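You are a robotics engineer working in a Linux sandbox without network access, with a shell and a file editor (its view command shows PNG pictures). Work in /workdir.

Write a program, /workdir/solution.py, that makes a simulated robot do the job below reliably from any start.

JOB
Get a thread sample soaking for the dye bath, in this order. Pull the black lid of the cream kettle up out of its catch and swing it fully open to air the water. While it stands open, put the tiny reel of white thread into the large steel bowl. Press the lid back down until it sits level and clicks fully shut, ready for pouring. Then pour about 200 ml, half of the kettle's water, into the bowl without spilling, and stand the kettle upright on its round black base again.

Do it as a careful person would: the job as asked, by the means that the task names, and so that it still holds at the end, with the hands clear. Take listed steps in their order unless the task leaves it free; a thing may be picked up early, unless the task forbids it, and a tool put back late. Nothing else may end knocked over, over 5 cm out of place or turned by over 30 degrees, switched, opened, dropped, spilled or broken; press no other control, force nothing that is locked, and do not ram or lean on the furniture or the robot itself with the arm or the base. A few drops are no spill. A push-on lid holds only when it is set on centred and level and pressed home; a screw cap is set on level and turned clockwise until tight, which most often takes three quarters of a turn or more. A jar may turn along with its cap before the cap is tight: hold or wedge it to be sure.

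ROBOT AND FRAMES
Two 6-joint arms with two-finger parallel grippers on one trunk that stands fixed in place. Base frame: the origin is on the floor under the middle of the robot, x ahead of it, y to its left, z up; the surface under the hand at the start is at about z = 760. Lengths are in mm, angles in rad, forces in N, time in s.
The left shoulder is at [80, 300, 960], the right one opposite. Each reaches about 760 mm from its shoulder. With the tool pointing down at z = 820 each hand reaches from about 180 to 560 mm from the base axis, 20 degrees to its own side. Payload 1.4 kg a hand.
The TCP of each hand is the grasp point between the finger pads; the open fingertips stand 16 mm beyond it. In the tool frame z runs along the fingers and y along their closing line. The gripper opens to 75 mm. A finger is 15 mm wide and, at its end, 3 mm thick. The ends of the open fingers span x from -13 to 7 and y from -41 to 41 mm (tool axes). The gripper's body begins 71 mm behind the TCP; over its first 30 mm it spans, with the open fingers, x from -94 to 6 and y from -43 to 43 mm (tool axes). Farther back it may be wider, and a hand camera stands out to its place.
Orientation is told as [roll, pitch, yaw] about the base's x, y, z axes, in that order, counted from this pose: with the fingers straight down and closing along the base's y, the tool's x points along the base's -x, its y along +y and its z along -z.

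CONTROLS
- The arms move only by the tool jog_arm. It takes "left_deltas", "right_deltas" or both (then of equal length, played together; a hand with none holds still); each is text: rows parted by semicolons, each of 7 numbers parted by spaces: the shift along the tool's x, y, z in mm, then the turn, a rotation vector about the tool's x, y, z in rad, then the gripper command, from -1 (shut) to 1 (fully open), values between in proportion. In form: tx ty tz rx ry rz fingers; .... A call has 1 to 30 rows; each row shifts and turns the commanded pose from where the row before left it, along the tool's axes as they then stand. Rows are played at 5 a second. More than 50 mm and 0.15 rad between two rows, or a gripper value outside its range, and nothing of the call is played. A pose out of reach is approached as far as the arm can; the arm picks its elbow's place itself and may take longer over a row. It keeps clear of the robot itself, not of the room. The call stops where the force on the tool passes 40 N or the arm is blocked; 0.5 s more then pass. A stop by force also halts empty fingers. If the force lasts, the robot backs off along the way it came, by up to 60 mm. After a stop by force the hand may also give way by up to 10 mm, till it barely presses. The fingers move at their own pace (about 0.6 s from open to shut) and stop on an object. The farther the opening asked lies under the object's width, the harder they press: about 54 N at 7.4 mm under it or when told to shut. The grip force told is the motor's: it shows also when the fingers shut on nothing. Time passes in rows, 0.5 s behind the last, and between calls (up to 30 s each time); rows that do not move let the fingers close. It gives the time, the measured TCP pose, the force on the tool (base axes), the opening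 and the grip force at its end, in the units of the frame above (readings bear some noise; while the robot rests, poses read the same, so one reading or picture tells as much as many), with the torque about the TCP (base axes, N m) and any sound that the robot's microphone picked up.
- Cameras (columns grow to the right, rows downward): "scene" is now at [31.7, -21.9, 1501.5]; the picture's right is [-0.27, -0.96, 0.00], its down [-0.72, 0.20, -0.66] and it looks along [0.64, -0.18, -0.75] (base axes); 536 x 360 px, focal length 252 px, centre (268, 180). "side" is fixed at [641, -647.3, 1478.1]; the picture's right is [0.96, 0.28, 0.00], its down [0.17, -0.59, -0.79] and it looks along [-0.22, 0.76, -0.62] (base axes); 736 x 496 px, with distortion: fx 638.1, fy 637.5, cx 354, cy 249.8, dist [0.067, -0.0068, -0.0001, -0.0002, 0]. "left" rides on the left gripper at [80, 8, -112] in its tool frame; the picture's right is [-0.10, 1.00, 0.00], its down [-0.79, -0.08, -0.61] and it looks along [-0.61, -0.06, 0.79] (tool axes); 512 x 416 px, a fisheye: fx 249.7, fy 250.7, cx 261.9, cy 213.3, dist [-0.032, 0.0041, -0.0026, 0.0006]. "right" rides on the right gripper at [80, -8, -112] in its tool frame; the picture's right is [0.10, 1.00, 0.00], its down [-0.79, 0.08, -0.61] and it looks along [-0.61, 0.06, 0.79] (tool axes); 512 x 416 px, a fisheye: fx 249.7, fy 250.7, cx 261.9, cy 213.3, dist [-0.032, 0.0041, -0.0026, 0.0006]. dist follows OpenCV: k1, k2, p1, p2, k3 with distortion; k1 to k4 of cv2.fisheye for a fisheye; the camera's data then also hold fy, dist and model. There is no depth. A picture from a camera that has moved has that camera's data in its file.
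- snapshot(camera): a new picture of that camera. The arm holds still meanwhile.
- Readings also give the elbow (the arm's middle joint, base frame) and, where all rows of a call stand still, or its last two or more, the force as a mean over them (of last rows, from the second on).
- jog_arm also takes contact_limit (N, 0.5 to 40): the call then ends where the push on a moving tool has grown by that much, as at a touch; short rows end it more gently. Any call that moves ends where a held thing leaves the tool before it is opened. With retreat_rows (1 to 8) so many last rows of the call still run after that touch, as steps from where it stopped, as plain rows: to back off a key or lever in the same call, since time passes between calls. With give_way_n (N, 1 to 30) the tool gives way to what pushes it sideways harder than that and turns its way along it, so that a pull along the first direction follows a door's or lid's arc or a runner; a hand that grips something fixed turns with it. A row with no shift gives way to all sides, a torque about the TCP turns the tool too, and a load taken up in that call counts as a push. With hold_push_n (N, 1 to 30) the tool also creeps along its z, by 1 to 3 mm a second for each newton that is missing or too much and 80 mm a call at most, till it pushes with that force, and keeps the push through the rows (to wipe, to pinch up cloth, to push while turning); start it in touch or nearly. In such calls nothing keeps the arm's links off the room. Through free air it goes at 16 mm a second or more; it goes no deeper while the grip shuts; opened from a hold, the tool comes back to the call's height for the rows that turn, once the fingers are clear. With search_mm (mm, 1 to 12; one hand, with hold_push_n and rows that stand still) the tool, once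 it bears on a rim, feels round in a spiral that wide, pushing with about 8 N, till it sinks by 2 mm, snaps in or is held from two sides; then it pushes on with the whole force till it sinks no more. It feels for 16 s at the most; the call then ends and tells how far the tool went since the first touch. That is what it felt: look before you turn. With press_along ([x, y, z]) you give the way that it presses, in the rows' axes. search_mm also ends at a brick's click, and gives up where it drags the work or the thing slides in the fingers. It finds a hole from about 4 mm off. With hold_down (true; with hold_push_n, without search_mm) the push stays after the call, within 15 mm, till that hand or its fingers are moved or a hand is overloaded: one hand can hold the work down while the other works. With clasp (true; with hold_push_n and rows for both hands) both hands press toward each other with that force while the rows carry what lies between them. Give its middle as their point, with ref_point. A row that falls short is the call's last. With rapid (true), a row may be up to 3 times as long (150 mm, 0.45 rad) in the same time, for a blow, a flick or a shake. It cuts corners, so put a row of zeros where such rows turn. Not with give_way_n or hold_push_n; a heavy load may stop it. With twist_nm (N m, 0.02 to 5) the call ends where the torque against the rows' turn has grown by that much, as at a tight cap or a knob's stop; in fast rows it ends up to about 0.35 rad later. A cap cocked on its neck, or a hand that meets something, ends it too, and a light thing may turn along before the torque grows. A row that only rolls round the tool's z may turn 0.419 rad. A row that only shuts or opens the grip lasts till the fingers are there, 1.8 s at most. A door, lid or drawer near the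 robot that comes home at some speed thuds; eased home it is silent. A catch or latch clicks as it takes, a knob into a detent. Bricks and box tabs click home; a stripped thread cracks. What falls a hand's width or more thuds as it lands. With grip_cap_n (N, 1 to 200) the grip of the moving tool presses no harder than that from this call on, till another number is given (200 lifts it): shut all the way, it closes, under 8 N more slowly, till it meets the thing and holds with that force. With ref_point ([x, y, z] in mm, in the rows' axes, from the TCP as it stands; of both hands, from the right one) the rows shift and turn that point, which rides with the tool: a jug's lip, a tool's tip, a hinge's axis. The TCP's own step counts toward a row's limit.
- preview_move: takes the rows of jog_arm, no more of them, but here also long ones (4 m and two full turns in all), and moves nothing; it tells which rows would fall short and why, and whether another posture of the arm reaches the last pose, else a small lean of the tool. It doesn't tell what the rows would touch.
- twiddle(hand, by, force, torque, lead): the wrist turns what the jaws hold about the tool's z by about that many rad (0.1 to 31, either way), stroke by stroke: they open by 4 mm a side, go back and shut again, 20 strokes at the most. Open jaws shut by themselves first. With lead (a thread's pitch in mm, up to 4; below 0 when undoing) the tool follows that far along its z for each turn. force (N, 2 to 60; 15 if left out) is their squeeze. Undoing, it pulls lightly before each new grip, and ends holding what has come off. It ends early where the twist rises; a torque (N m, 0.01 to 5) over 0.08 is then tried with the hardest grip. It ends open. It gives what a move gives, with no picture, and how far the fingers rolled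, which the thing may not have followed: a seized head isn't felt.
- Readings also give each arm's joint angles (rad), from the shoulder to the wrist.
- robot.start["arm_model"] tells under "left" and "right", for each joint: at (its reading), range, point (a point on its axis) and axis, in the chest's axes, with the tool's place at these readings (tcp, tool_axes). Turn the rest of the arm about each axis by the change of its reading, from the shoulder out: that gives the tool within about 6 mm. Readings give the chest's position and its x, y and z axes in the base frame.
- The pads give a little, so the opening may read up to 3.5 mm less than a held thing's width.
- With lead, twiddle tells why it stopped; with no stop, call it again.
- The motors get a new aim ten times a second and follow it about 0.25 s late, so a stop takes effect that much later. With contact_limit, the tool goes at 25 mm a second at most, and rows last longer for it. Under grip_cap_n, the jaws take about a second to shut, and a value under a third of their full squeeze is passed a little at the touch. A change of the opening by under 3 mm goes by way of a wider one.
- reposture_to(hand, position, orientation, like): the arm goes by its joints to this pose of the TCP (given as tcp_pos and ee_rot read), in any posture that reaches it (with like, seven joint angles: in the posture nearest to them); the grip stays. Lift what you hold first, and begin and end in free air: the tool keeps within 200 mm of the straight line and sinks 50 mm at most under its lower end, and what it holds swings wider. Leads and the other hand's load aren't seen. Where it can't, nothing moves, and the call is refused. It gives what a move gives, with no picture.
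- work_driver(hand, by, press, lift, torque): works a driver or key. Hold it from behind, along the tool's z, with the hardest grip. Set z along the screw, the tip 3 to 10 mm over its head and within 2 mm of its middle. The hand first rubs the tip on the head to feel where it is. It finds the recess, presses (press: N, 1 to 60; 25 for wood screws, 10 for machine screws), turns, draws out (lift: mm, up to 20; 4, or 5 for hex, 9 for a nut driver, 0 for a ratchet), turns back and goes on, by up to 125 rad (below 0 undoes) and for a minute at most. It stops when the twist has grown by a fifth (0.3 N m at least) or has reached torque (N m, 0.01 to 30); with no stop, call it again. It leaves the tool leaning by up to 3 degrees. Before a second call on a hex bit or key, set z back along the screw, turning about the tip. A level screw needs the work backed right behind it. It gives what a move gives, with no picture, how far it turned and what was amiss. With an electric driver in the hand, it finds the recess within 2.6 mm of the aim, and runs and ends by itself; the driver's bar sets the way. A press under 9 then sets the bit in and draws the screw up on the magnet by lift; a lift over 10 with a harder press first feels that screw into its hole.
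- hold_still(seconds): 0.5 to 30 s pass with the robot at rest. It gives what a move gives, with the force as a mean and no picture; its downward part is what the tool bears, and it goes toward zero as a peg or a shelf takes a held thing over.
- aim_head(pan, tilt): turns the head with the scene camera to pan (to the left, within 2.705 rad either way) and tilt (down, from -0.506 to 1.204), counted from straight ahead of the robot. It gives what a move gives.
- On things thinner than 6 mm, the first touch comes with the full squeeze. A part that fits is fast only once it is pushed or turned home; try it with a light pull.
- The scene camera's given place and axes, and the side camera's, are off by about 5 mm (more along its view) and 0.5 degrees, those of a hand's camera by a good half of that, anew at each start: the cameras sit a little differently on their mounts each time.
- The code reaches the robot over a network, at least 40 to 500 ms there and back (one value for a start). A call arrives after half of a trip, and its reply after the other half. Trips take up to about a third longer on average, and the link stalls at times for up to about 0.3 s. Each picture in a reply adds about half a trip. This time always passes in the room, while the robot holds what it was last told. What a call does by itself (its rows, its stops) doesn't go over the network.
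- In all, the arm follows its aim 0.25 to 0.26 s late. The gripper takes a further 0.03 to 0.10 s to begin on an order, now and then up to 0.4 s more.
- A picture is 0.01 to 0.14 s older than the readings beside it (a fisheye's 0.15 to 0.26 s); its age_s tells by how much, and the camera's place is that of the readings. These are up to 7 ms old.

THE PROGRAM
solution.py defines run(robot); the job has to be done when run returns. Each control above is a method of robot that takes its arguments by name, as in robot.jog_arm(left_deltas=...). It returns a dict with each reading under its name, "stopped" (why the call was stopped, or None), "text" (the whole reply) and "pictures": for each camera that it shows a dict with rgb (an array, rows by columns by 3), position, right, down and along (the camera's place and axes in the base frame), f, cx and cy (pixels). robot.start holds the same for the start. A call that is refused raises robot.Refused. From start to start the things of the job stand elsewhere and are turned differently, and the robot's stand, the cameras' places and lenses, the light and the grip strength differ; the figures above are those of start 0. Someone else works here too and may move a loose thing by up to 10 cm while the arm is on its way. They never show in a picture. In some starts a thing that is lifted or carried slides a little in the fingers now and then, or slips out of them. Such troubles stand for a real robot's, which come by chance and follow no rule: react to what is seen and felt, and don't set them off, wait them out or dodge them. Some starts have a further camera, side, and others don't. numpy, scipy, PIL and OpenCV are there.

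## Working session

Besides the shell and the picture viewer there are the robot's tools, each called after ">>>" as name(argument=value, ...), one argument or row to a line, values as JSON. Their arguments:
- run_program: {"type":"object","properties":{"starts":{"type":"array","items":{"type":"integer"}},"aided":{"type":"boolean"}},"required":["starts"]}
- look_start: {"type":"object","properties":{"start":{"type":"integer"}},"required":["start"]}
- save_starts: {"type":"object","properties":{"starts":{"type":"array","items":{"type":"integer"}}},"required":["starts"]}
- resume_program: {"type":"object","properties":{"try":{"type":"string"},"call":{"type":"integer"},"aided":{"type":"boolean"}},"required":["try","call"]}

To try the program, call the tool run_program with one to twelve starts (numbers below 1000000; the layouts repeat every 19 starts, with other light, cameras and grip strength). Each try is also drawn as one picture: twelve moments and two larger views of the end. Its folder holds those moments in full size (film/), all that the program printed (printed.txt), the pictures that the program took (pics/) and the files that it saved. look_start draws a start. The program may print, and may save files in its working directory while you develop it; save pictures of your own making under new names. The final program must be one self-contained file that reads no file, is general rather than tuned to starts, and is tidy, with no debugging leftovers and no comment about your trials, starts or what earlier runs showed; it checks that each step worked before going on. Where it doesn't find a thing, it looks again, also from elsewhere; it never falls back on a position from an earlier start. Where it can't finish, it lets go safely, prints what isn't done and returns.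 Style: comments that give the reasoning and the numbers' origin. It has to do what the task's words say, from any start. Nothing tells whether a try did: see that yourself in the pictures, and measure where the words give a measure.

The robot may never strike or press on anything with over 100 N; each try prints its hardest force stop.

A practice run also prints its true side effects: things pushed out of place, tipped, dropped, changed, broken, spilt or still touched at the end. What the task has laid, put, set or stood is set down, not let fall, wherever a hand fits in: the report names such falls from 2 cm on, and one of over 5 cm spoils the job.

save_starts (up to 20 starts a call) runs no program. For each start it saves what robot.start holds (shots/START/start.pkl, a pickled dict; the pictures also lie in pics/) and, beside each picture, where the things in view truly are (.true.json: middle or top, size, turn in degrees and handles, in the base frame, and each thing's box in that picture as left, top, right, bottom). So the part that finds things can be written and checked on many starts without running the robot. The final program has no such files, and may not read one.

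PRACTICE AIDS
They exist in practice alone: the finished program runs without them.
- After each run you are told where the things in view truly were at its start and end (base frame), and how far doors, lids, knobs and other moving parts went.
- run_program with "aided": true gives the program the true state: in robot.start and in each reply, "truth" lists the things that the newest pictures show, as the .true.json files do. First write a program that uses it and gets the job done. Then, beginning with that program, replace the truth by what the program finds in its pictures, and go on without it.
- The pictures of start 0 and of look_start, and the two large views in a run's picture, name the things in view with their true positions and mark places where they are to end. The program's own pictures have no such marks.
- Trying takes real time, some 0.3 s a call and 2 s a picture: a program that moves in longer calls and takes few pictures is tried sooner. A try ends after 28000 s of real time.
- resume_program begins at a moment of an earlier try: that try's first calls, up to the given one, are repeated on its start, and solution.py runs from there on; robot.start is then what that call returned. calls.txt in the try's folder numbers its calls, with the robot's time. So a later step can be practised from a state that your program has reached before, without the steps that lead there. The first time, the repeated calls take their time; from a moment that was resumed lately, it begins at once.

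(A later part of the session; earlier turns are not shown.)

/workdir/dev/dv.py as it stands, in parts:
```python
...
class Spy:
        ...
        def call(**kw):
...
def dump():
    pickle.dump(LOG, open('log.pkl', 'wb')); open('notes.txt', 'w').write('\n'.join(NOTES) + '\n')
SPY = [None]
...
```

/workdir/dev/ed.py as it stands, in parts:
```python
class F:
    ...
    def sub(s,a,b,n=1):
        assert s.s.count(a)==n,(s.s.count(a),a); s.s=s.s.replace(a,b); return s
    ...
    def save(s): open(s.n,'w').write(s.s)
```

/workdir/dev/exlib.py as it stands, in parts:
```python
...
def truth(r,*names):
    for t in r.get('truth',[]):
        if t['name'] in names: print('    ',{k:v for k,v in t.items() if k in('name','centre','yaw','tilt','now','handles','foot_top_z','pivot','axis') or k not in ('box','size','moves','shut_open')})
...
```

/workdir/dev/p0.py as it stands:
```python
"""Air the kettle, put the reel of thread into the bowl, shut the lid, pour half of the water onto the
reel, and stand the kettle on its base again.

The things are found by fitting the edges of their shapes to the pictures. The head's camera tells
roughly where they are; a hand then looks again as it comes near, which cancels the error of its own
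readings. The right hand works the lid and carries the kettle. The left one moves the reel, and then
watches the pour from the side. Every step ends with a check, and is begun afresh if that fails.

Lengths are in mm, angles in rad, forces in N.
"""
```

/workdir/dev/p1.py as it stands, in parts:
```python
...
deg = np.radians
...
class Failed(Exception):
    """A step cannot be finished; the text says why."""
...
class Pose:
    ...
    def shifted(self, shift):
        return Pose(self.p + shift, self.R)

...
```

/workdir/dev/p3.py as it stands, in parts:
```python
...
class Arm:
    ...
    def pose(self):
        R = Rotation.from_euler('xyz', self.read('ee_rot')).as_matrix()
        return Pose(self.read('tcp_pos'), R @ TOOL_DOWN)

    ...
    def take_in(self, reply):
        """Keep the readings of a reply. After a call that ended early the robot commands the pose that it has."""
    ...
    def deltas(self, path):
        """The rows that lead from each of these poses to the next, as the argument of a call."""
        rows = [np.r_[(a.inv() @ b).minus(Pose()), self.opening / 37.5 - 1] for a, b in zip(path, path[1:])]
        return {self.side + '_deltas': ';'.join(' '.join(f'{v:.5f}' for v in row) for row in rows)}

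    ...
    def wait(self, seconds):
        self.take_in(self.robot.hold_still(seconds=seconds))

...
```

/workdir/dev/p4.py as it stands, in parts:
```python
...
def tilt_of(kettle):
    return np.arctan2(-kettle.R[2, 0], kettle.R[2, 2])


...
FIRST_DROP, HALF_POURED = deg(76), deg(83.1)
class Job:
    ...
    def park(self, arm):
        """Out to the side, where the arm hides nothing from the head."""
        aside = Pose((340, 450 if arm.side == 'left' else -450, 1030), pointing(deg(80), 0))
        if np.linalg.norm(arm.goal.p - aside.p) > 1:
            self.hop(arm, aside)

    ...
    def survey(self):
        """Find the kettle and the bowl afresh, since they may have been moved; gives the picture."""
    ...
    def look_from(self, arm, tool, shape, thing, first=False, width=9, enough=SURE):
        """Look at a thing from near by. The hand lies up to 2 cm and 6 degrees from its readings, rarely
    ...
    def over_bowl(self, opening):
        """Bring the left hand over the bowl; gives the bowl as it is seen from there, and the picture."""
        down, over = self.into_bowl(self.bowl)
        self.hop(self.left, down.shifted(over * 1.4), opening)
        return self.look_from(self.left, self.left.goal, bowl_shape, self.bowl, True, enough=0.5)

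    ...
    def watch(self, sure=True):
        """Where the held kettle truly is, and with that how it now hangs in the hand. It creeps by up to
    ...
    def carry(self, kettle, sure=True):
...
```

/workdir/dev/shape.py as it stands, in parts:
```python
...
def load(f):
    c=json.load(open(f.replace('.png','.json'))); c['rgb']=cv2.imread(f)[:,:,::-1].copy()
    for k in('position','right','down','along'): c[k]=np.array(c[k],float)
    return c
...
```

View /tmp/a.png

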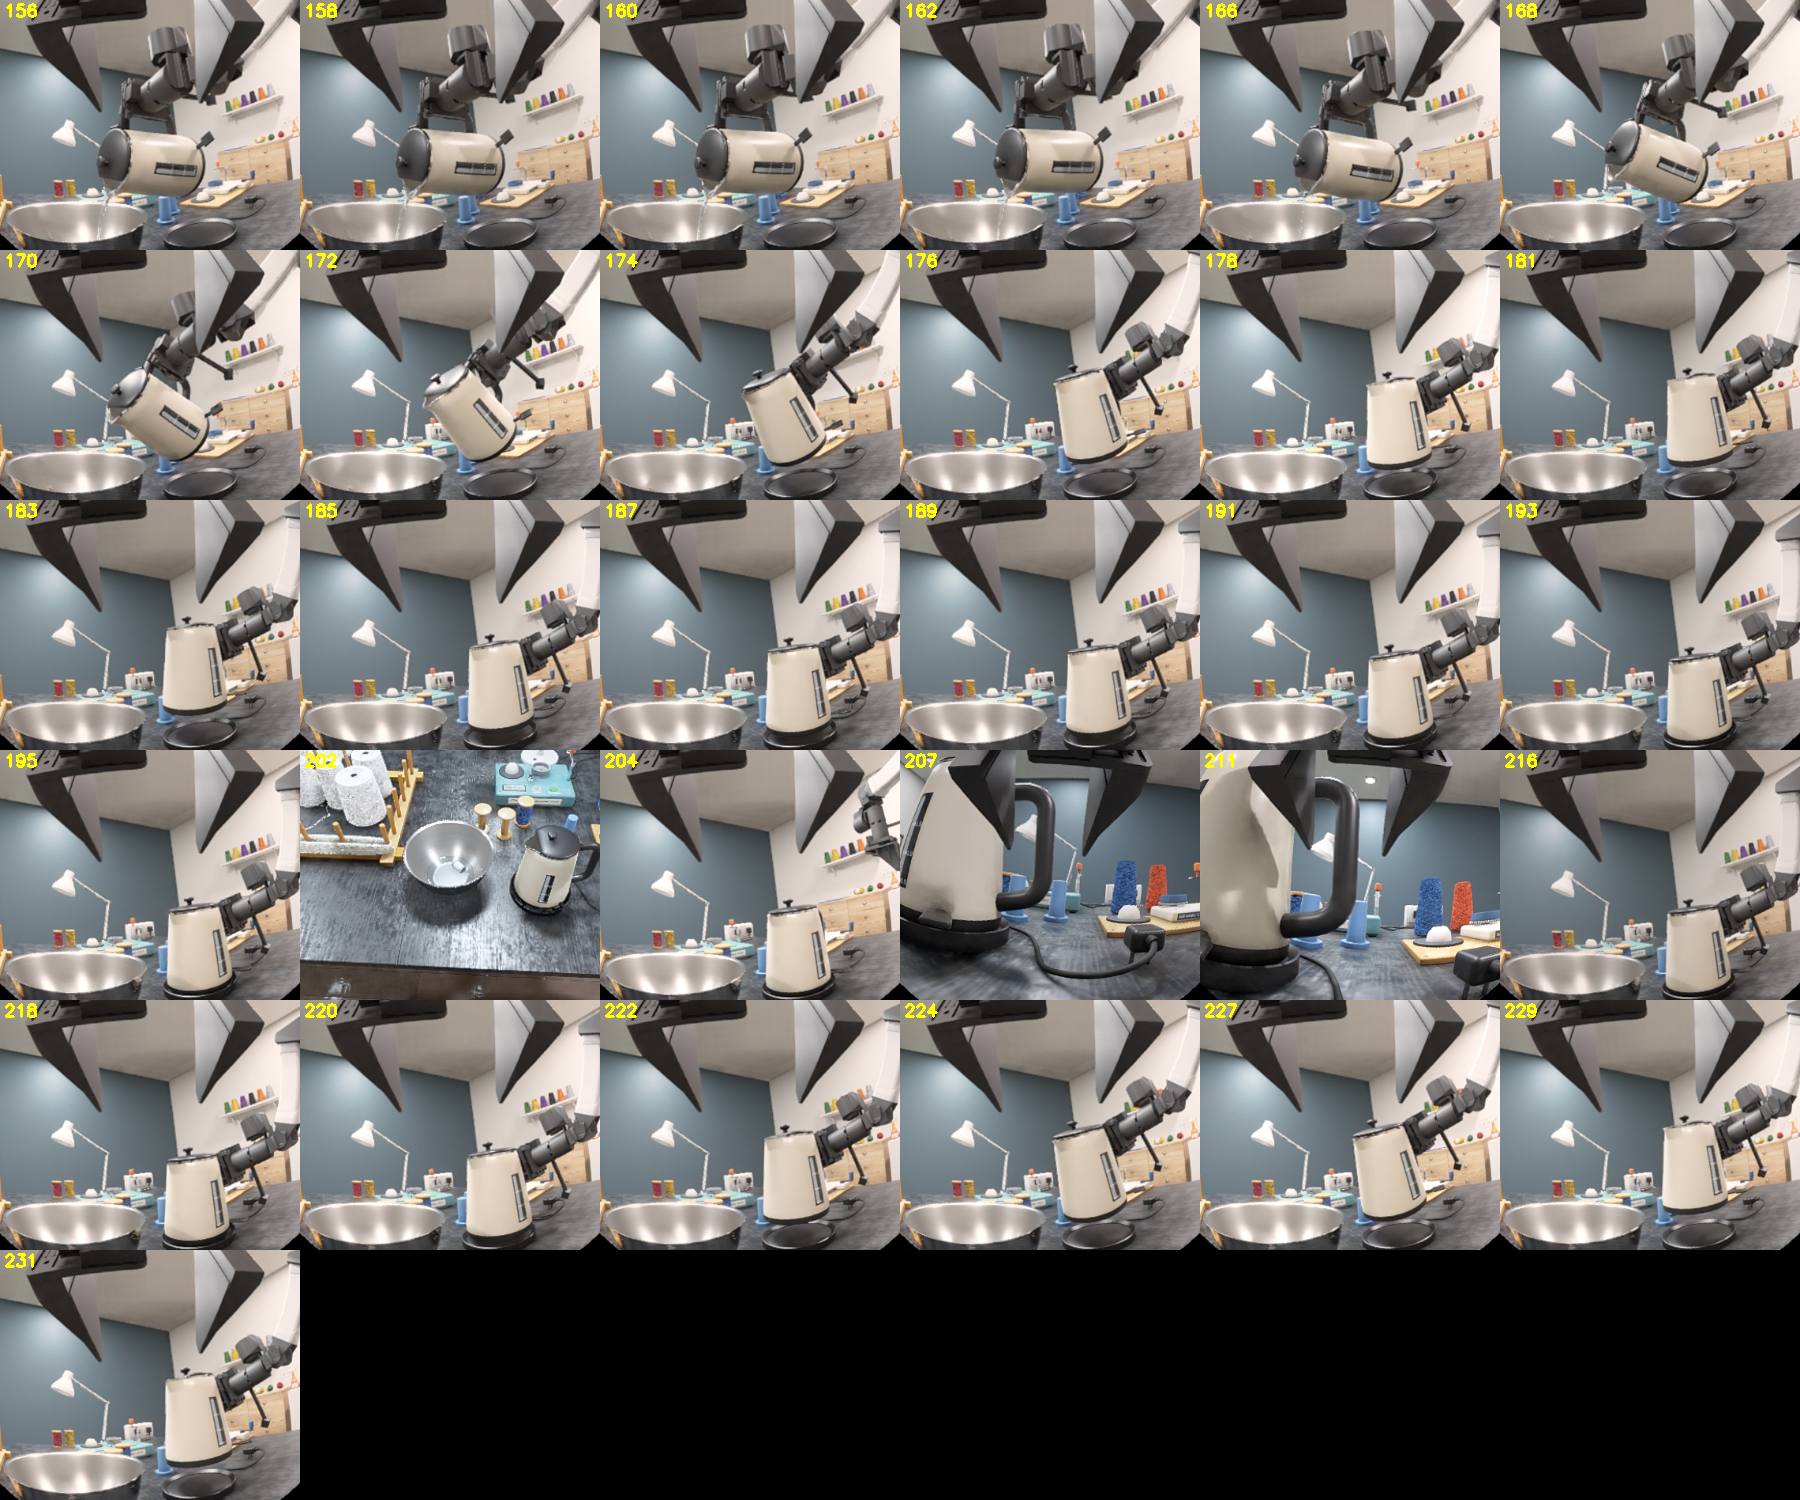

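```bash
cd /workdir/dev; grep -n "take_in\|\.wait(\|steepest\|robot\.\(snapshot\|aim_head\|preview\)" p[0-5].py; cat ed.py; cat mkfinal.sh; python3 - <<'E'
import pickle
s=pickle.load(open('/workdir/shots/0/start.pkl','rb')); print([k for k in s], s['time_s'])
E
```

```text
p3.py:28:        picture = self.robot.snapshot(camera=self.side)['pictures'][self.side]
p3.py:70:    def take_in(self, reply):
p3.py:90:        return 'body' in self.robot.preview_move(**self.deltas([self.command, *way]))['text']
p3.py:103:            self.take_in(self.robot.jog_arm(**self.deltas(path[first:first + 31])))
p3.py:113:        self.take_in(self.robot.reposture_to(hand=self.side, position=command.p.tolist(),
p3.py:134:        self.take_in(self.robot.hold_still(seconds=seconds))
p4.py:89:        self.steepest = 0.0
p4.py:104:            self.robot.aim_head(pan=pan, tilt=tilt)
p4.py:105:            yield View(self.robot.snapshot(camera='scene')['pictures']['scene'])
p4.py:374:            self.steepest = max(self.steepest, tilt_of(kettle))
p4.py:380:            arm.wait(1)
p4.py:403:        arm.weight = np.interp(self.steepest, (FIRST_DROP, HALF_POURED), (FULL, HALF))
p4.py:471:            if self.steepest > HALF_POURED - deg(0.3):
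p4.py:472:                self.right.wait(8)                  # till the stream has thinned out to drops
class F:
    def __init__(s,n): s.n=n; s.s=open(n).read()
    def sub(s,a,b,n=1):
        assert s.s.count(a)==n,(s.s.count(a),a); s.s=s.s.replace(a,b); return s
    def between(s,a,b,new):
        i=s.s.index(a); j=s.s.index(b,i) if b else len(s.s); s.s=s.s[:i]+new+s.s[j:]; return s
    def save(s): open(s.n,'w').write(s.s)
#!/bin/bash
cd /workdir/dev; cat p0.py p1.py p2.py p3.py p4.py p5.py | grep -v -E '^\s*(note|DEV)\(' > ../solution.py; python3 -m py_compile ../solution.py; rm -rf ../__pycache__
['stopped', 'text', 'time_s', 'left_tcp_pos', 'left_ee_rot', 'left_wrist_force', 'left_wrist_torque', 'left_opening', 'left_grasp_force', 'left_joint angles', 'left_elbow', 'right_tcp_pos', 'right_ee_rot', 'right_wrist_force', 'right_wrist_torque', 'right_opening', 'right_grasp_force', 'right_joint angles', 'right_elbow', 'chest position', 'chest axes', 'head pan, tilt', 'pictures', 'arm_model'] 0.0
```

```bash
cd /workdir/dev; cat > ../solution.py <<'E'
def run(robot):
    r = robot.snapshot(camera='left')
    print(sorted(r)); print(r['text'][:900])
E
grep -l -i -E "water|ml" *.py | tr '\n' ' '; cat mk2.sh; ls -t *.py | head -40 | tr '\n' ' '; cat go.py
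```

```text
e16.py e18.py final_v1.py final_v2.py final_v3.py final_v4.py final_v5.py final_v6.py final_v7.py final_v8.py go.py p0.py p4.py p4_pre.py p4_v1.py p4_v10.py p4_v11.py p4_v12.py p4_v2.py p4_v3.py p4_v4.py p4_v5.py p4_v6.py p4_v7.py p4_v8.py p4_v9.py t37.py t75.py t76.py #!/bin/bash
cd /workdir/dev; cat p1.py p2.py p3.py p4.py dv.py "$@" > ../solution.py
t76.py final_v8.py t75.py p4.py p2.py p2_v12.py p4_v12.py t74.py t73.py final_v7.py p4_v11.py t72.py t71.py go_lid4.py final_v6.py go_grip.py p4_v10.py t70.py go_water.py final_v5.py go_lid3.py dv.py p4_v9.py go_lid2.py go_lid.py final_v4.py p1.py t67.py t66.py t65.py t64.py p4_v8.py t63.py t62.py p1_exp.py t61.py t60.py t59.py t58.py t57.py 
def run(robot):
    SPY[0] = robot = Spy(robot)
    try:
        job = Job(robot)
        job.run()
        if job.poured and WATER:
            job.over_bowl(75); job.park(job.left)
    finally:
        dump()
WATER = False
```

>>> run_program(
  starts=[0],
  aided=true,
)

```text
start 0: the program ran to its end; ended at 1 s after 1 calls; force stops 0; side effects: none; picture: runs/083_start0/film.png
truly, at the start (base frame, mm): kettle lid middle [561.0, -143.0, 975.0], turned to -0.0 degrees (shut 0.0, open 82.0); thread spool middle [393.0, 220.0, 781.0], turned -48.0 degrees; dye bowl middle [580.0, 120.0, 822.0], turned -90.0 degrees; kettle middle [560.0, -171.0, 874.0], turned -90.0 degrees; kettle switch middle [463.0, -195.0, 798.0], turned to 0.0 degrees (shut 0.0, open 14.0); kettle plug middle [540.0, -380.0, 781.0], turned -90.0 degrees; kettle base cord middle [569.0, -268.0, 769.0]; kettle base middle [560.0, -140.0, 771.0], turned -90.0 degrees; ball winder core middle [740.0, -180.0, 807.0], turned -90.0 degrees; ball winder core middle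 [800.0, -260.0, 807.0], turned -90.0 degrees; ball winder crank middle [660.0, -620.0, 823.0], turned to 0.0 degrees (shut 0.0, open 360.0); taut yarn hank middle [676.0, 600.0, 813.0], turned -90.0 degrees
truly, at the end (base frame, mm): kettle lid middle [561.0, -143.0, 975.0], turned to -0.0 degrees (shut 0.0, open 82.0); thread spool middle [393.0, 220.0, 781.0], turned -48.0 degrees; dye bowl middle [580.0, 120.0, 822.0], turned -90.0 degrees; kettle middle [560.0, -171.0, 874.0], turned -90.0 degrees; kettle switch middle [463.0, -195.0, 798.0], turned to 0.0 degrees (shut 0.0, open 14.0); kettle plug middle [540.0, -380.0, 781.0], turned -90.0 degrees; kettle base cord middle [569.0, -268.0, 769.0]; kettle base middle [560.0, -140.0, 771.0], turned -90.0 degrees; ball winder core middle [740.0, -180.0, 807.0], turned -90.0 degrees; ball winder core middle [800.0, -260.0, 807.0], turned -90.0 degrees; ball winder crank middle [660.0, -620.0, 823.0], turned to 0.0 degrees (shut 0.0, open 360.0); taut yarn hank middle [676.0, 600.0, 813.0], turned -90.0 degrees
truly, parts that move: kettle lid turns from 0 (shut) to 82 (open) degrees: -0 at the start, -0 to -0 on the way, -0 at the end; kettle switch turns from 0 (shut) to 14 (open) degrees: 0 at the start, 0 to 0 on the way, 0 at the end; ball winder crank turns from 0 (shut) to 360 (open) degrees: 0 at the start, 0 to 0 on the way, 0 at the end
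['pictures', 'stopped', 'taken', 'text', 'truth']
taken
```

```bash
cd /workdir; cp dev/final_v8.py solution.py; ls runs | grep -E "^07[3-7]"; for d in $(ls -d runs/07[3-5]* | head -1); do tail -25 $d/solution.py; ls $d/pics; done
```

```text
073_start747573
074_start747573
075_start279875
076_start665641
077_start466887
077_start665641
077_start836260
def joints(a):
    q = a.read('joint angles'); here = a.chain(q)[0]
    qc = a.posture(here.moved(a.command.minus(a.pose())))[0]
    tool, J = a.chain(q); lift = 10 * UP
    tau = J.T @ np.r_[lift, np.cross(tool.R @ a.balance, lift)] / 1000
    return 'dq', np.degrees(qc - q)[JOINTS], 'dq10', np.degrees(tau / STIFFNESS), 'q', np.round(q[JOINTS], 2).tolist()

def DEV(job, tag=None):
    if tag:
        job.right.look(); T = SPY[0].truth
        if 'kettle' in T: note(tag, T['kettle lid'].get('now'), T['kettle']['centre'], T['kettle']['tilt'])
        return
    job.left.look(); T = SPY[0].truth
    if 'kettle' in T: note('   rolled', true_kettle(T), T['dye bowl']['centre'], job.right)

def run(robot):
    SPY[0] = robot = Spy(robot)
    try:
        print('arm_model' in robot.start)
        job = Job(robot); job.survey()
        job.over_bowl(75)
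        here = job.left.goal
        job.look_from(job.left, here.shifted((-15, -15, 35)), bowl_shape, job.bowl, True, enough=0.5)
    finally:
        dump()
272_scene.json
272_scene.png
```

```bash
cd /workdir/dev; cp p3.py p3_v13.py; cp p4.py p4_v13.py; python3 - <<'E'
from ed import F
f=F('p3.py')
f.sub('''    def take_in(self, reply):
        """Keep the readings of a reply. After a call that ended early the robot commands the pose that it has."""
        self.readings.update(reply)
''','''    def call(self, control, **arguments):
        """Make a call and keep its readings. After one that ended early the robot commands the pose that it
        has. A refused one brings no readings, yet may have been broken off half way: the arm is read anew."""
        try:
            reply = control(**arguments)
        except self.robot.Refused:
            self.readings.update(self.robot.hold_still(seconds=0.5))
            self.command = self.goal = self.pose()
            raise
        self.readings.update(reply)
''')
f.sub("self.take_in(self.robot.jog_arm(**self.deltas(path[first:first + 31])))","self.call(self.robot.jog_arm, **self.deltas(path[first:first + 31]))")
f.sub('''self.take_in(self.robot.reposture_to(hand=self.side, position=command.p.tolist(),
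                                             orientation=euler.tolist(), like=angles.tolist()))''','''self.call(self.robot.reposture_to, hand=self.side, position=command.p.tolist(),
                  orientation=euler.tolist(), like=angles.tolist())''')
f.sub("self.take_in(self.robot.hold_still(seconds=seconds))","self.call(self.robot.hold_still, seconds=seconds)")
f.save()
E
sed -n 455,482p p4.py; cat t70.py; sed -n 1,45p dv.py
```

```text
                return lambda tilt: pouring(tilt, self.home, spot, yaw)
        raise Failed('the bowl is out of reach of the kettle')

    def pour(self):
        """How much runs out depends on the tilt alone, so the tilt is crept up to, by the camera."""
        self.tilted = self.plan_pour(self.bowl)
        creep = np.arange(FIRST_DROP - deg(1.5), HALF_POURED, deg(1.5))     # small steps make a thin stream
        for tilt in np.r_[deg([12, 25, 38, 50, 60, 68, 72]), creep, [HALF_POURED] * 8]:
            kettle, view = self.carry(self.tilted(tilt))
            bowl = self.follow(view, bowl_shape, self.bowl)
            if bowl is None:
                raise Failed('the bowl is gone')
            if np.linalg.norm(bowl.p - self.bowl.p) > 10:
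                note('MOVED', self.bowl, bowl)
                self.bowl, self.tilted = bowl, self.plan_pour(bowl)
                self.carry(self.tilted(tilt))
            if self.steepest > HALF_POURED - deg(0.3):
                self.right.wait(8)                  # till the stream has thinned out to drops
                self.poured = True
                self.watch(False)
                return
        raise Failed('the kettle does not tilt far enough')

    def seated(self, kettle):
        """In the dish of its base the kettle has 5 mm of play; on the dish's rim it leans by 4 degrees."""
        off = kettle.minus(self.home)
        note('off', off[:3], np.degrees(off[3:]))
        return np.linalg.norm(off[:2]) < 7 and abs(off[2]) < 3.5 and np.linalg.norm(off[3:5]) < deg(2.2)
exec(open('/workdir/dev/show.py').read().split("if __name__")[0])
ims=[]
for name in sys.argv[1:]:
    d=sorted(glob.glob(f'/workdir/runs/{name}*'))[0]
    L=pickle.load(open(d+'/log.pkl','rb'))
    E=[e for e in L if e['camera']=='left' and e['fits'] and e['fits'][-1]['name']=='bowl_shape']
    row=[]
    for e in E[:2]:
        f=e['fits'][-1]; v=logview(e); v.pose=Pose(*f['view']); B=Pose(*f['pose']); print(name, f['score'])
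        zs=np.arange(3,45,0.15); a=np.radians(np.arange(0,360,.8)); r=np.interp(zs,WALL[:,1],WALL[:,0])
        P=np.stack([r[:,None]*np.cos(a),r[:,None]*np.sin(a),zs[:,None]+0*a],-1)
        im=sample(v.rgb,v.project(B(P)))[::-1]; im=np.clip((im-60)*1.3,0,255).astype(np.uint8).copy()
        for z in range(5,45,5):
            y=len(zs)-1-int((z-3)/.15); cv2.line(im,(0,y),(10,y),(255,0,0)); cv2.line(im,(220,y),(230,y),(255,0,0)); cv2.putText(im,str(z),(12,y+4),0,.35,(255,0,0))
        c=v.project(B(UP*10)).astype(int); crop=cv2.resize(v.rgb[max(c[1]-70,0):c[1]+70,c[0]-70:c[0]+70].astype(np.uint8),(280,280),interpolation=cv2.INTER_CUBIC)
        row.append(np.hstack([crop,im]))
    ims.append(np.hstack(row))
from PIL import Image
Image.fromarray(np.vstack(ims)).save('/tmp/a.png')
zs=np.arange(3,40,.1); r=np.interp(zs,WALL[:,1],WALL[:,0]); V=np.cumsum(np.pi*r*r*.1)/1000
print([(z,round(float(np.interp(z,zs,V)))) for z in (14,16,17,18,19,20,22,24)])

# ---- development hooks
import pickle, time
np.set_printoptions(precision=1, suppress=True, linewidth=200)
LOG = []
NOTES = []
def say(*a): NOTES.append(' '.join(str(x) for x in a))
class Spy:
    def __init__(s, robot):
        s.r = robot; s.start = robot.start; s.Refused = robot.Refused; s.n = 0; s.truth = {}; s.last = robot.start; s.take(robot.start); s.verbose = True
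    def take(s, r):
        for t in r.get('truth', []): s.truth[t['name']] = t
    def __getattr__(s, name):
        f = getattr(s.r, name)
        def call(**kw):
            r = f(**kw); s.n += 1; s.take(r)
            if name == 'snapshot':
                LOG.append(dict(n=s.n, camera=kw['camera'], cam=r['pictures'][kw['camera']], read={k: v for k, v in s.last.items() if k not in ('pictures', 'truth')}, truth=r.get('truth'), fits=[]))
            elif name != 'preview_move':
                s.last = r
                extra = [l for l in r['text'].split('\n') if not l.startswith(('left_', 'right_', 'chest', 'head', 'time', 'right joints', 'left joints')) and l.strip()]
                if r['stopped'] or any('ound' in l or 'hear' in l or 'reach' in l for l in extra): say('   !!', s.n, r['time_s'], r['stopped'], extra)
            return r
        return call
def st(a, tag=''):
    e = a.error(); l = a.command.minus(a.pose())
    say(f'{tag:10s} #{a.robot.n} t={a.readings["time_s"]:.1f}', a.pose().p, 'err', e[:3], np.degrees(e[3:]), 'lag', l[:3], np.degrees(l[3:]), 'F', a.read('wrist_force'), 'T', np.round(a.read('wrist_torque'), 2).tolist(), 'op', a.read('opening'), a.read('grasp_force'))
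def tr(robot, *names):
    say('      ', *[(n, {k: v for k, v in robot.truth[n].items() if k in ('centre', 'tilt', 'yaw', 'now')}) for n in names])
def dump():
    pickle.dump(LOG, open('log.pkl', 'wb')); open('notes.txt', 'w').write('\n'.join(NOTES) + '\n')
SPY = [None]
def fmt(x):
    if isinstance(x, Pose): return f'<{x.p} {np.degrees(Rotation.from_matrix(x.R).as_euler("xyz"))}>'
    if isinstance(x, Arm):
        e = x.error(); l = x.command.minus(x.pose())
        return f'[{x.side} {x.pose().p} err {e[:3]} {np.degrees(e[3:])} lag {l[:3]} {np.degrees(l[3:])} F {x.read("wrist_force")} op {x.read("opening")}]'
    if isinstance(x, (float, np.floating)): return f'{x:.2f}'
    return str(x)
def note(*a):
    r = SPY[0]
    say(f'#{r.n} t={r.last["time_s"]:.0f}', *[fmt(x) for x in a])
    if a[0] == 'watch' and 'kettle' in r.truth:
        k = true_kettle(r.truth); d = a[2].minus(k)
        NOTES[-1] = f'#{r.n} t={r.last["time_s"]:.0f} watch {a[1]:.2f} true {k.p} tilt {np.degrees(tilt_of(k)):.2f} lean {np.degrees(np.arcsin(k.R[2, 1])):.1f} | fit-true {d[:3]} {np.degrees(d[3:])} | err {a[4].error()[:3]} {np.degrees(a[4].error()[3:])} op {a[4].read("opening")} lead {a[4].lead[:3]} {np.degrees(a[4].lead[3:])}'
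```

```bash
cd /workdir/dev; python3 - <<'E'
from ed import F
f=F('p4.py')
f.sub('''        """How much runs out depends on the tilt alone, so the tilt is crept up to, by the camera."""
''','''        """How much runs out depends on the tilt alone, so the tilt is crept up to, by the camera. For the
        same reason a pour that was cut short is simply done again: it gives only what is still missing."""
''')
f.sub('''                self.carry(self.tilted(tilt))
            if self.steepest > HALF_POURED - deg(0.3):
                self.right.wait(8)                  # till the stream has thinned out to drops
                self.poured = True
                self.watch(False)
                return
        raise Failed('the kettle does not tilt far enough')
''','''                kettle, _ = self.carry(self.tilted(tilt))
            if tilt_of(kettle) > HALF_POURED - deg(0.3):
                return self.drain()
        raise Failed('the kettle does not tilt far enough')

    def drain(self):
        """Hold the tilt, with an eye on the kettle, for the 8 s in which the stream thins out to drops."""
        arm = self.right
        end = arm.readings['time_s'] + 8
        while not self.poured:
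            arm.wait(1)
            self.poured = arm.readings['time_s'] > end
            self.watch(not self.poured)
''')
f.save()
E
cat > go_break.py <<'E'

class Faulty(Spy):
    mode = None; job = None; done = None
    def __getattr__(s, name):
        f = Spy.__getattr__(s, name)
        def call(**kw):
            import traceback
            stack = [x.name for x in traceback.extract_stack()]
            def once(tag):
                if tag in s.done: return False
                s.done.add(tag); print('inject', tag); return True
            if name == 'hold_still' and 'drain' in stack and kw['seconds'] == 1:
                if s.mode == 'long' and once('long'):
                    print('before', s.last['time_s'], s.last['right_tcp_pos'], s.last['right_ee_rot'])
                    return f(seconds=8)
                if s.mode == 'early' and once('early'): raise s.Refused('injected')
            if name == 'hold_still' and kw['seconds'] == 0.5:
                r = f(**kw); print('reread', r['time_s'], r['right_tcp_pos'], r['right_ee_rot']); return r
            if s.mode == 'moves' and name == 'jog_arm':
                (key, rows), = kw.items(); rows = rows.split(';')
                for tag in ('swing_lid', 'lower_reel', 'take_kettle'):
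                    if tag in stack and len(rows) > 5 and once(tag):
                        f(**{key: ';'.join(rows[:len(rows) // 2])}); raise s.Refused('injected')
            if s.mode == 'moves' and name == 'reposture_to' and 'lower_kettle' in stack and once('lower_kettle'):
                f(**kw); raise s.Refused('injected')
            return f(**kw)
        return call

def run(robot):
    SPY[0] = robot = Faulty(robot)
    y = robot.truth['thread spool']['centre'][1]
    robot.mode = min({220: 'long', 193: 'early', 154: 'moves', 285: None, 359: 'early'}.items(), key=lambda kv: abs(kv[0] - y))[1]; robot.done = set()
    print('mode', robot.mode)
    try:
        job = Job(robot)
        job.run()
        job.survey(); job.over_bowl(75)
        job.look_from(job.left, job.left.goal.shifted((-15, -15, 35)), bowl_shape, job.bowl, True, enough=0.5)
        job.park(job.left)
    finally:
        dump()
E
./mk2.sh go_break.py; python3 -m py_compile ../solution.py; rm -rf ../__pycache__; python3 - <<'E'
import json,glob
for s in (0,3,10,17,15):
    for f in glob.glob(f'/workdir/shots/{s}/pics/*scene.true.json'):
        T=json.load(open(f)); T=T if isinstance(T,list) else T.get('things',T)
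        print(s,[(t['name'],t.get('centre')) for t in T if 'thread' in t['name']])
E
```

```text
0 [('thread spool', [393.0, 220.0, 781.0])]
3 [('thread spool', [394.0, 193.0, 781.0])]
10 [('thread spool', [387.0, 154.0, 781.0])]
17 [('thread spool', [352.0, 285.0, 781.0])]
15 [('thread spool', [342.0, 359.0, 781.0])]
```

>>> run_program(
  starts=[945098,955532,754842,836530,296472],
  aided=true,
)

```text
start 945098: the program ran to its end; ended at 225 s after 186 calls; force stops 0; side effects: none; picture: runs/084_start945098/film.png
truly, at the start (base frame, mm): kettle lid middle [561.0, -143.0, 975.0], turned to -0.0 degrees (shut 0.0, open 82.0); thread spool middle [393.0, 220.0, 781.0], turned -48.0 degrees; dye bowl middle [580.0, 120.0, 822.0], turned -90.0 degrees; kettle middle [560.0, -171.0, 874.0], turned -90.0 degrees; kettle switch middle [463.0, -195.0, 798.0], turned to 0.0 degrees (shut 0.0, open 14.0); kettle plug middle [540.0, -380.0, 781.0], turned -90.0 degrees; kettle base cord middle [569.0, -268.0, 769.0]; kettle base middle [560.0, -140.0, 771.0], turned -90.0 degrees; ball winder core middle [740.0, -180.0, 807.0], turned -90.0 degrees; ball winder core middle [800.0, -260.0, 807.0], turned -90.0 degrees; ball winder crank middle [660.0, -620.0, 823.0], turned to 0.0 degrees (shut 0.0, open 360.0); taut yarn hank middle [676.0, 600.0, 813.0], turned -90.0 degrees
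truly, at the end (base frame, mm): kettle lid middle [558.0, -142.0, 975.0], turned to -0.0 degrees (shut 0.0, open 82.0); thread spool middle [603.0, 125.0, 778.0], turned 131.0 degrees; dye bowl middle [580.0, 120.0, 822.0], turned -90.0 degrees; kettle middle [558.0, -170.0, 874.0], turned -89.0 degrees; kettle plug middle [540.0, -380.0, 781.0], turned -90.0 degrees; kettle switch middle [462.0, -196.0, 798.0], turned to 0.0 degrees (shut 0.0, open 14.0); kettle base cord middle [569.0, -268.0, 769.0]; ball winder crank middle [660.0, -620.0, 823.0], turned to 0.0 degrees (shut 0.0, open 360.0); taut yarn hank middle [676.0, 600.0, 813.0], turned -90.0 degrees
truly, parts that move: kettle lid turns from 0 (shut) to 82 (open) degrees: -0 at the start, -0 to 82 on the way, -0 at the end; kettle switch turns from 0 (shut) to 14 (open) degrees: 0 at the start, 0 to 0 on the way, 0 at the end; ball winder crank turns from 0 (shut) to 360 (open) degrees: 0 at the start, 0 to 0 on the way, 0 at the end; ball winder chuck turns from 0 (shut) to 360 (open) degrees: 0 at the start, 0 to 0 on the way, 0 at the end; spool winder run key slides from 0 (shut) to 2 (open) mm: -0 at the start, -0 to -0 on the way, -0 at the end
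mode long
inject long
before 170.2 [589.4, -72.8, 1108.5] [-1.508, -0.017, 1.391]
done

start 955532: the program ran to its end; ended at 311 s after 285 calls; force stops 0; side effects: none; picture: runs/084_start955532/film.png
truly, at the start (base frame, mm): kettle lid middle [611.0, -143.0, 975.0], turned to -0.0 degrees (shut 0.0, open 82.0); thread spool middle [394.0, 193.0, 781.0], turned 99.0 degrees; dye bowl middle [654.0, 111.0, 822.0], turned -171.0 degrees; kettle middle [610.0, -171.0, 874.0], turned -90.0 degrees; kettle switch middle [513.0, -195.0, 798.0], turned to 0.0 degrees (shut 0.0, open 14.0); kettle plug middle [590.0, -380.0, 781.0], turned -90.0 degrees; kettle base cord middle [619.0, -268.0, 769.0]; kettle base middle [610.0, -140.0, 771.0], turned -90.0 degrees; ball winder core middle [790.0, -180.0, 807.0], turned -90.0 degrees
truly, at the end (base frame, mm): kettle lid middle [610.0, -144.0, 975.0], turned to -0.0 degrees (shut 0.0, open 82.0); thread spool middle [685.0, 120.0, 778.0], turned -61.0 degrees; dye bowl middle [654.0, 111.0, 822.0], turned -171.0 degrees; kettle middle [611.0, -172.0, 874.0], turned -87.0 degrees; kettle plug middle [590.0, -380.0, 781.0], turned -90.0 degrees; kettle switch middle [515.0, -201.0, 798.0], turned to 0.0 degrees (shut 0.0, open 14.0); kettle base cord middle [619.0, -267.0, 769.0]
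truly, parts that move: kettle lid turns from 0 (shut) to 82 (open) degrees: -0 at the start, -0 to 81.9 on the way, -0 at the end; kettle switch turns from 0 (shut) to 14 (open) degrees: 0 at the start, 0 to 0 on the way, 0 at the end; ball winder crank turns from 0 (shut) to 360 (open) degrees: 0 at the start, 0 to 0 on the way, 0 at the end; ball winder chuck turns from 0 (shut) to 360 (open) degrees: 0 at the start, 0 to 0 on the way, 0 at the end
mode early
inject early
reread 179.3 [661.0, -93.2, 1104.5] [-1.541, -0.152, 1.356]
pour and stand the kettle back: injected
done

start 754842: the program ran to its end; ended at 338 s after 234 calls; force stops 0; side effects: none; picture: runs/084_start754842/film.png
truly, at the start (base frame, mm): kettle lid middle [561.0, -143.0, 975.0], turned to -0.0 degrees (shut 0.0, open 82.0); thread spool middle [387.0, 154.0, 781.0], turned -9.0 degrees; dye bowl middle [571.0, 110.0, 822.0], turned -96.0 degrees; kettle middle [560.0, -171.0, 874.0], turned -90.0 degrees; kettle switch middle [463.0, -195.0, 798.0], turned to 0.0 degrees (shut 0.0, open 14.0); kettle plug middle [540.0, -380.0, 781.0], turned -90.0 degrees; kettle base cord middle [569.0, -268.0, 769.0]; kettle base middle [560.0, -140.0, 771.0], turned -90.0 degrees; ball winder core middle [740.0, -180.0, 807.0], turned -90.0 degrees; ball winder core middle [800.0, -260.0, 807.0], turned -90.0 degrees; ball winder crank middle [660.0, -620.0, 823.0], turned to 0.0 degrees (shut 0.0, open 360.0); taut yarn hank middle [676.0, 600.0, 813.0], turned -90.0 degrees
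truly, at the end (base frame, mm): kettle lid middle [563.0, -143.0, 975.0], turned to -0.0 degrees (shut 0.0, open 82.0); thread spool middle [607.0, 113.0, 778.0], turned 138.0 degrees; dye bowl middle [571.0, 110.0, 822.0], turned -96.0 degrees; kettle middle [564.0, -171.0, 874.0], turned -86.0 degrees; kettle plug middle [540.0, -380.0, 781.0], turned -90.0 degrees; kettle switch middle [470.0, -202.0, 798.0], turned to 0.0 degrees (shut 0.0, open 14.0); kettle base cord middle [569.0, -267.0, 769.0]; ball winder crank middle [660.0, -620.0, 823.0], turned to 0.0 degrees (shut 0.0, open 360.0); taut yarn hank middle [676.0, 600.0, 813.0], turned -90.0 degrees
truly, parts that move: kettle lid turns from 0 (shut) to 82 (open) degrees: -0 at the start, -0 to 82 on the way, -0 at the end; kettle switch turns from 0 (shut) to 14 (open) degrees: 0 at the start, 0 to 0 on the way, 0 at the end; ball winder crank turns from 0 (shut) to 360 (open) degrees: 0 at the start, 0 to 0 on the way, 0 at the end; ball winder chuck turns from 0 (shut) to 360 (open) degrees: 0 at the start, 0 to 0 on the way, 0 at the end
mode moves
inject swing_lid
reread 33.4 [554.0, -155.0, 1052.3] [1.055, -0.768, -0.969]
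open the lid: injected
inject lower_reel
reread 119.3 [339.1, -446.4, 1029.2] [-0.005, -0.194, 0.0]
put the reel into the bowl: injected
inject take_kettle
reread 210.3 [394.8, -361.9, 966.1] [0.023, -0.738, 0.04]
pour and stand the kettle back: injected
inject lower_kettle
reread 291.7 [573.5, -271.4, 948.2] [-0.122, -1.363, 0.232]
done

start 836530: the program ran to its end; ended at 258 s after 205 calls; force stops 0; side effects: none; picture: runs/084_start836530/film.png
truly, at the start (base frame, mm): kettle lid middle [511.0, -143.0, 975.0], turned to -0.0 degrees (shut 0.0, open 82.0); thread spool middle [352.0, 285.0, 781.0], turned -145.0 degrees; dye bowl middle [520.0, 107.0, 822.0], turned -84.0 degrees; kettle middle [510.0, -171.0, 874.0], turned -90.0 degrees; kettle switch middle [413.0, -195.0, 798.0], turned to 0.0 degrees (shut 0.0, open 14.0); kettle plug middle [490.0, -380.0, 781.0], turned -90.0 degrees; kettle base cord middle [519.0, -268.0, 769.0]; kettle base middle [510.0, -140.0, 771.0], turned -90.0 degrees; ball winder core middle [690.0, -180.0, 807.0], turned -90.0 degrees; ball winder core middle [750.0, -260.0, 807.0], turned -90.0 degrees; taut yarn hank middle [626.0, 600.0, 813.0], turned -90.0 degrees; ball winder crank middle [610.0, -620.0, 823.0], turned to 0.0 degrees (shut 0.0, open 360.0); ball winder chuck middle [760.0, -548.0, 811.0], turned to 0.0 degrees (shut 0.0, open 360.0); empty spool middle [750.0, -40.0, 811.0], turned -90.0 degrees
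truly, at the end (base frame, mm): kettle lid middle [510.0, -143.0, 975.0], turned to -0.0 degrees (shut 0.0, open 82.0); thread spool middle [550.0, 109.0, 778.0], turned 137.0 degrees; dye bowl middle [520.0, 107.0, 822.0], turned -84.0 degrees; kettle middle [510.0, -171.0, 874.0], turned -88.0 degrees; kettle plug middle [490.0, -380.0, 781.0], turned -90.0 degrees; kettle switch middle [415.0, -199.0, 798.0], turned to 0.0 degrees (shut 0.0, open 14.0); kettle base cord middle [519.0, -268.0, 769.0]; ball winder crank middle [610.0, -620.0, 823.0], turned to 0.0 degrees (shut 0.0, open 360.0); taut yarn hank middle [626.0, 600.0, 813.0], turned -90.0 degrees; kettle base middle [510.0, -140.0, 771.0], turned -90.0 degrees
truly, parts that move: kettle lid turns from 0 (shut) to 82 (open) degrees: -0 at the start, -0 to 81.9 on the way, -0 at the end; kettle switch turns from 0 (shut) to 14 (open) degrees: 0 at the start, 0 to 0 on the way, 0 at the end; ball winder crank turns from 0 (shut) to 360 (open) degrees: 0 at the start, 0 to 0 on the way, 0 at the end; ball winder chuck turns from 0 (shut) to 360 (open) degrees: 0 at the start, 0 to 0 on the way, 0 at the end; spool winder run key slides from 0 (shut) to 2 (open) mm: -0 at the start, -0 to -0 on the way, -0 at the end
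mode None
put the reel into the bowl: the thing is not where it was
done

start 296472: the program ran to its end; ended at 403 s after 278 calls; force stops 0; side effects: none; picture: runs/084_start296472/film.png
truly, at the start (base frame, mm): kettle lid middle [561.0, -93.0, 975.0], turned to -0.0 degrees (shut 0.0, open 82.0); thread spool middle [342.0, 359.0, 781.0], turned -43.0 degrees; dye bowl middle [561.0, 171.0, 822.0], turned -100.0 degrees; kettle middle [560.0, -121.0, 874.0], turned -90.0 degrees; kettle plug middle [540.0, -330.0, 781.0], turned -90.0 degrees; kettle switch middle [463.0, -145.0, 798.0], turned to 0.0 degrees (shut 0.0, open 14.0); kettle base cord middle [569.0, -218.0, 769.0]; kettle base middle [560.0, -90.0, 771.0], turned -90.0 degrees; ball winder crank middle [660.0, -570.0, 823.0], turned to 0.0 degrees (shut 0.0, open 360.0); ball winder core middle [740.0, -130.0, 807.0], turned -90.0 degrees; ball winder core middle [800.0, -210.0, 807.0], turned -90.0 degrees
truly, at the end (base frame, mm): kettle lid middle [564.0, -95.0, 975.0], turned to -0.0 degrees (shut 0.0, open 82.0); thread spool middle [597.0, 170.0, 778.0], turned 130.0 degrees; dye bowl middle [561.0, 171.0, 822.0], turned -100.0 degrees; kettle middle [565.0, -123.0, 874.0], turned -88.0 degrees; kettle plug middle [540.0, -330.0, 781.0], turned -90.0 degrees; ball winder crank middle [660.0, -570.0, 823.0], turned to 0.0 degrees (shut 0.0, open 360.0); kettle switch middle [469.0, -150.0, 798.0], turned to 0.0 degrees (shut 0.0, open 14.0); kettle base cord middle [569.0, -218.0, 769.0]
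truly, parts that move: kettle lid turns from 0 (shut) to 82 (open) degrees: -0 at the start, -0 to 82 on the way, -0 at the end; kettle switch turns from 0 (shut) to 14 (open) degrees: 0 at the start, 0 to 0 on the way, 0 at the end; ball winder crank turns from 0 (shut) to 360 (open) degrees: 0 at the start, 0 to 0 on the way, 0 at the end; ball winder chuck turns from 0 (shut) to 360 (open) degrees: 0 at the start, 0 to 0 on the way, 0 at the end; spool winder run key slides from 0 (shut) to 2 (open) mm: -0 at the start, -0 to -0 on the way, -0 at the end
mode early
inject early
reread 224.3 [563.4, -27.2, 1106.0] [-1.508, -0.002, 1.351]
pour and stand the kettle back: injected
done
```

```bash
cd /workdir/dev; ./mkfinal.sh; cp ../solution.py final_v9.py; python3 t70.py 084_start945098 084_start955532 084_start754842 084_start836530 084_start296472
```

```text
084_start945098 0.6959356879187644
084_start945098 0.6891040730568603
084_start955532 0.6864460136325163
084_start955532 0.6668676203562943
084_start754842 0.6965537135013192
084_start754842 0.5847323471122924
084_start836530 0.6606430670499196
084_start836530 0.5638255417639312
084_start296472 0.6672278818890426
084_start296472 0.660601990491686
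[(14, 137), (16, 168), (17, 184), (18, 201), (19, 218), (20, 236), (22, 273), (24, 311)]
```

View /tmp/a.png

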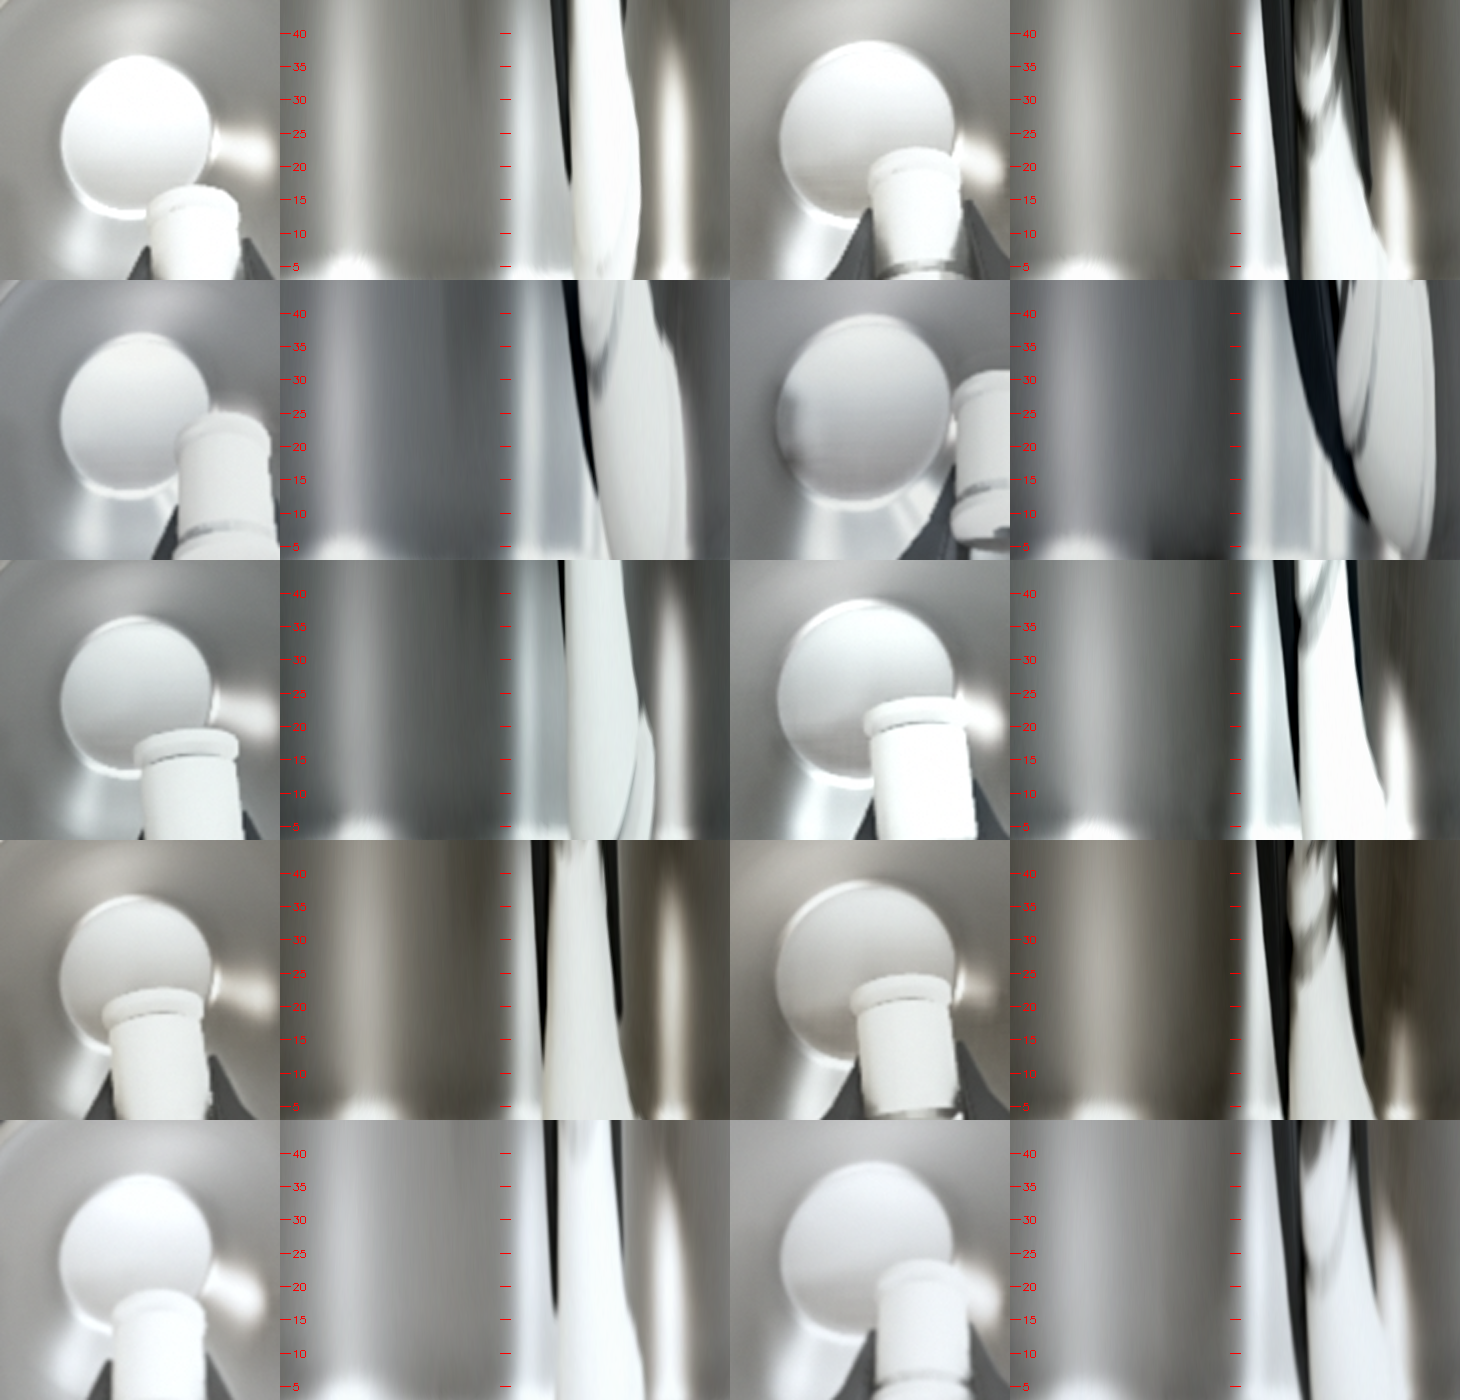

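```bash
cd /workdir/dev; sed -i 's/E\[:2\]/E[-2:]/' t70.py; python3 t70.py 084_start945098 084_start955532 084_start754842 084_start836530 084_start296472; for d in ../runs/084*; do echo $d; grep watch $d/notes.txt | awk '{for(i=1;i<=NF;i++) if($i=="tilt" && $(i+1)>81) printf "%s:%s ", $2, $(i+1)} END{print ""}'; done
```

```text
084_start945098 0.743670787032278
084_start945098 0.7866139131318711
084_start955532 0.668633261370416
084_start955532 0.7112524327862463
084_start754842 0.7447789940481772
084_start754842 0.7232796733945426
084_start836530 0.7265054750962907
084_start836530 0.7407622708094077
084_start296472 0.7007380683519169
084_start296472 0.7252078586537495
[(14, 137), (16, 168), (17, 184), (18, 201), (19, 218), (20, 236), (22, 273), (24, 311)]
../runs/084_start296472
t=220:81.49 t=222:82.46 t=326:81.36 t=328:82.62 t=332:82.59 t=334:82.51 t=337:82.46 
../runs/084_start754842
t=266:81.41 t=268:82.66 t=271:82.54 t=273:82.54 t=276:82.41 t=278:82.54 
../runs/084_start836530
t=198:82.85 t=200:82.74 t=202:82.85 t=205:82.66 t=207:82.66 
../runs/084_start945098
t=170:82.67 t=179:82.76 
../runs/084_start955532
t=176:81.37 t=177:82.98 t=253:81.36 t=255:82.49 t=256:83.01 t=259:83.01 t=261:83.00 t=263:83.11 t=265:82.87 
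```

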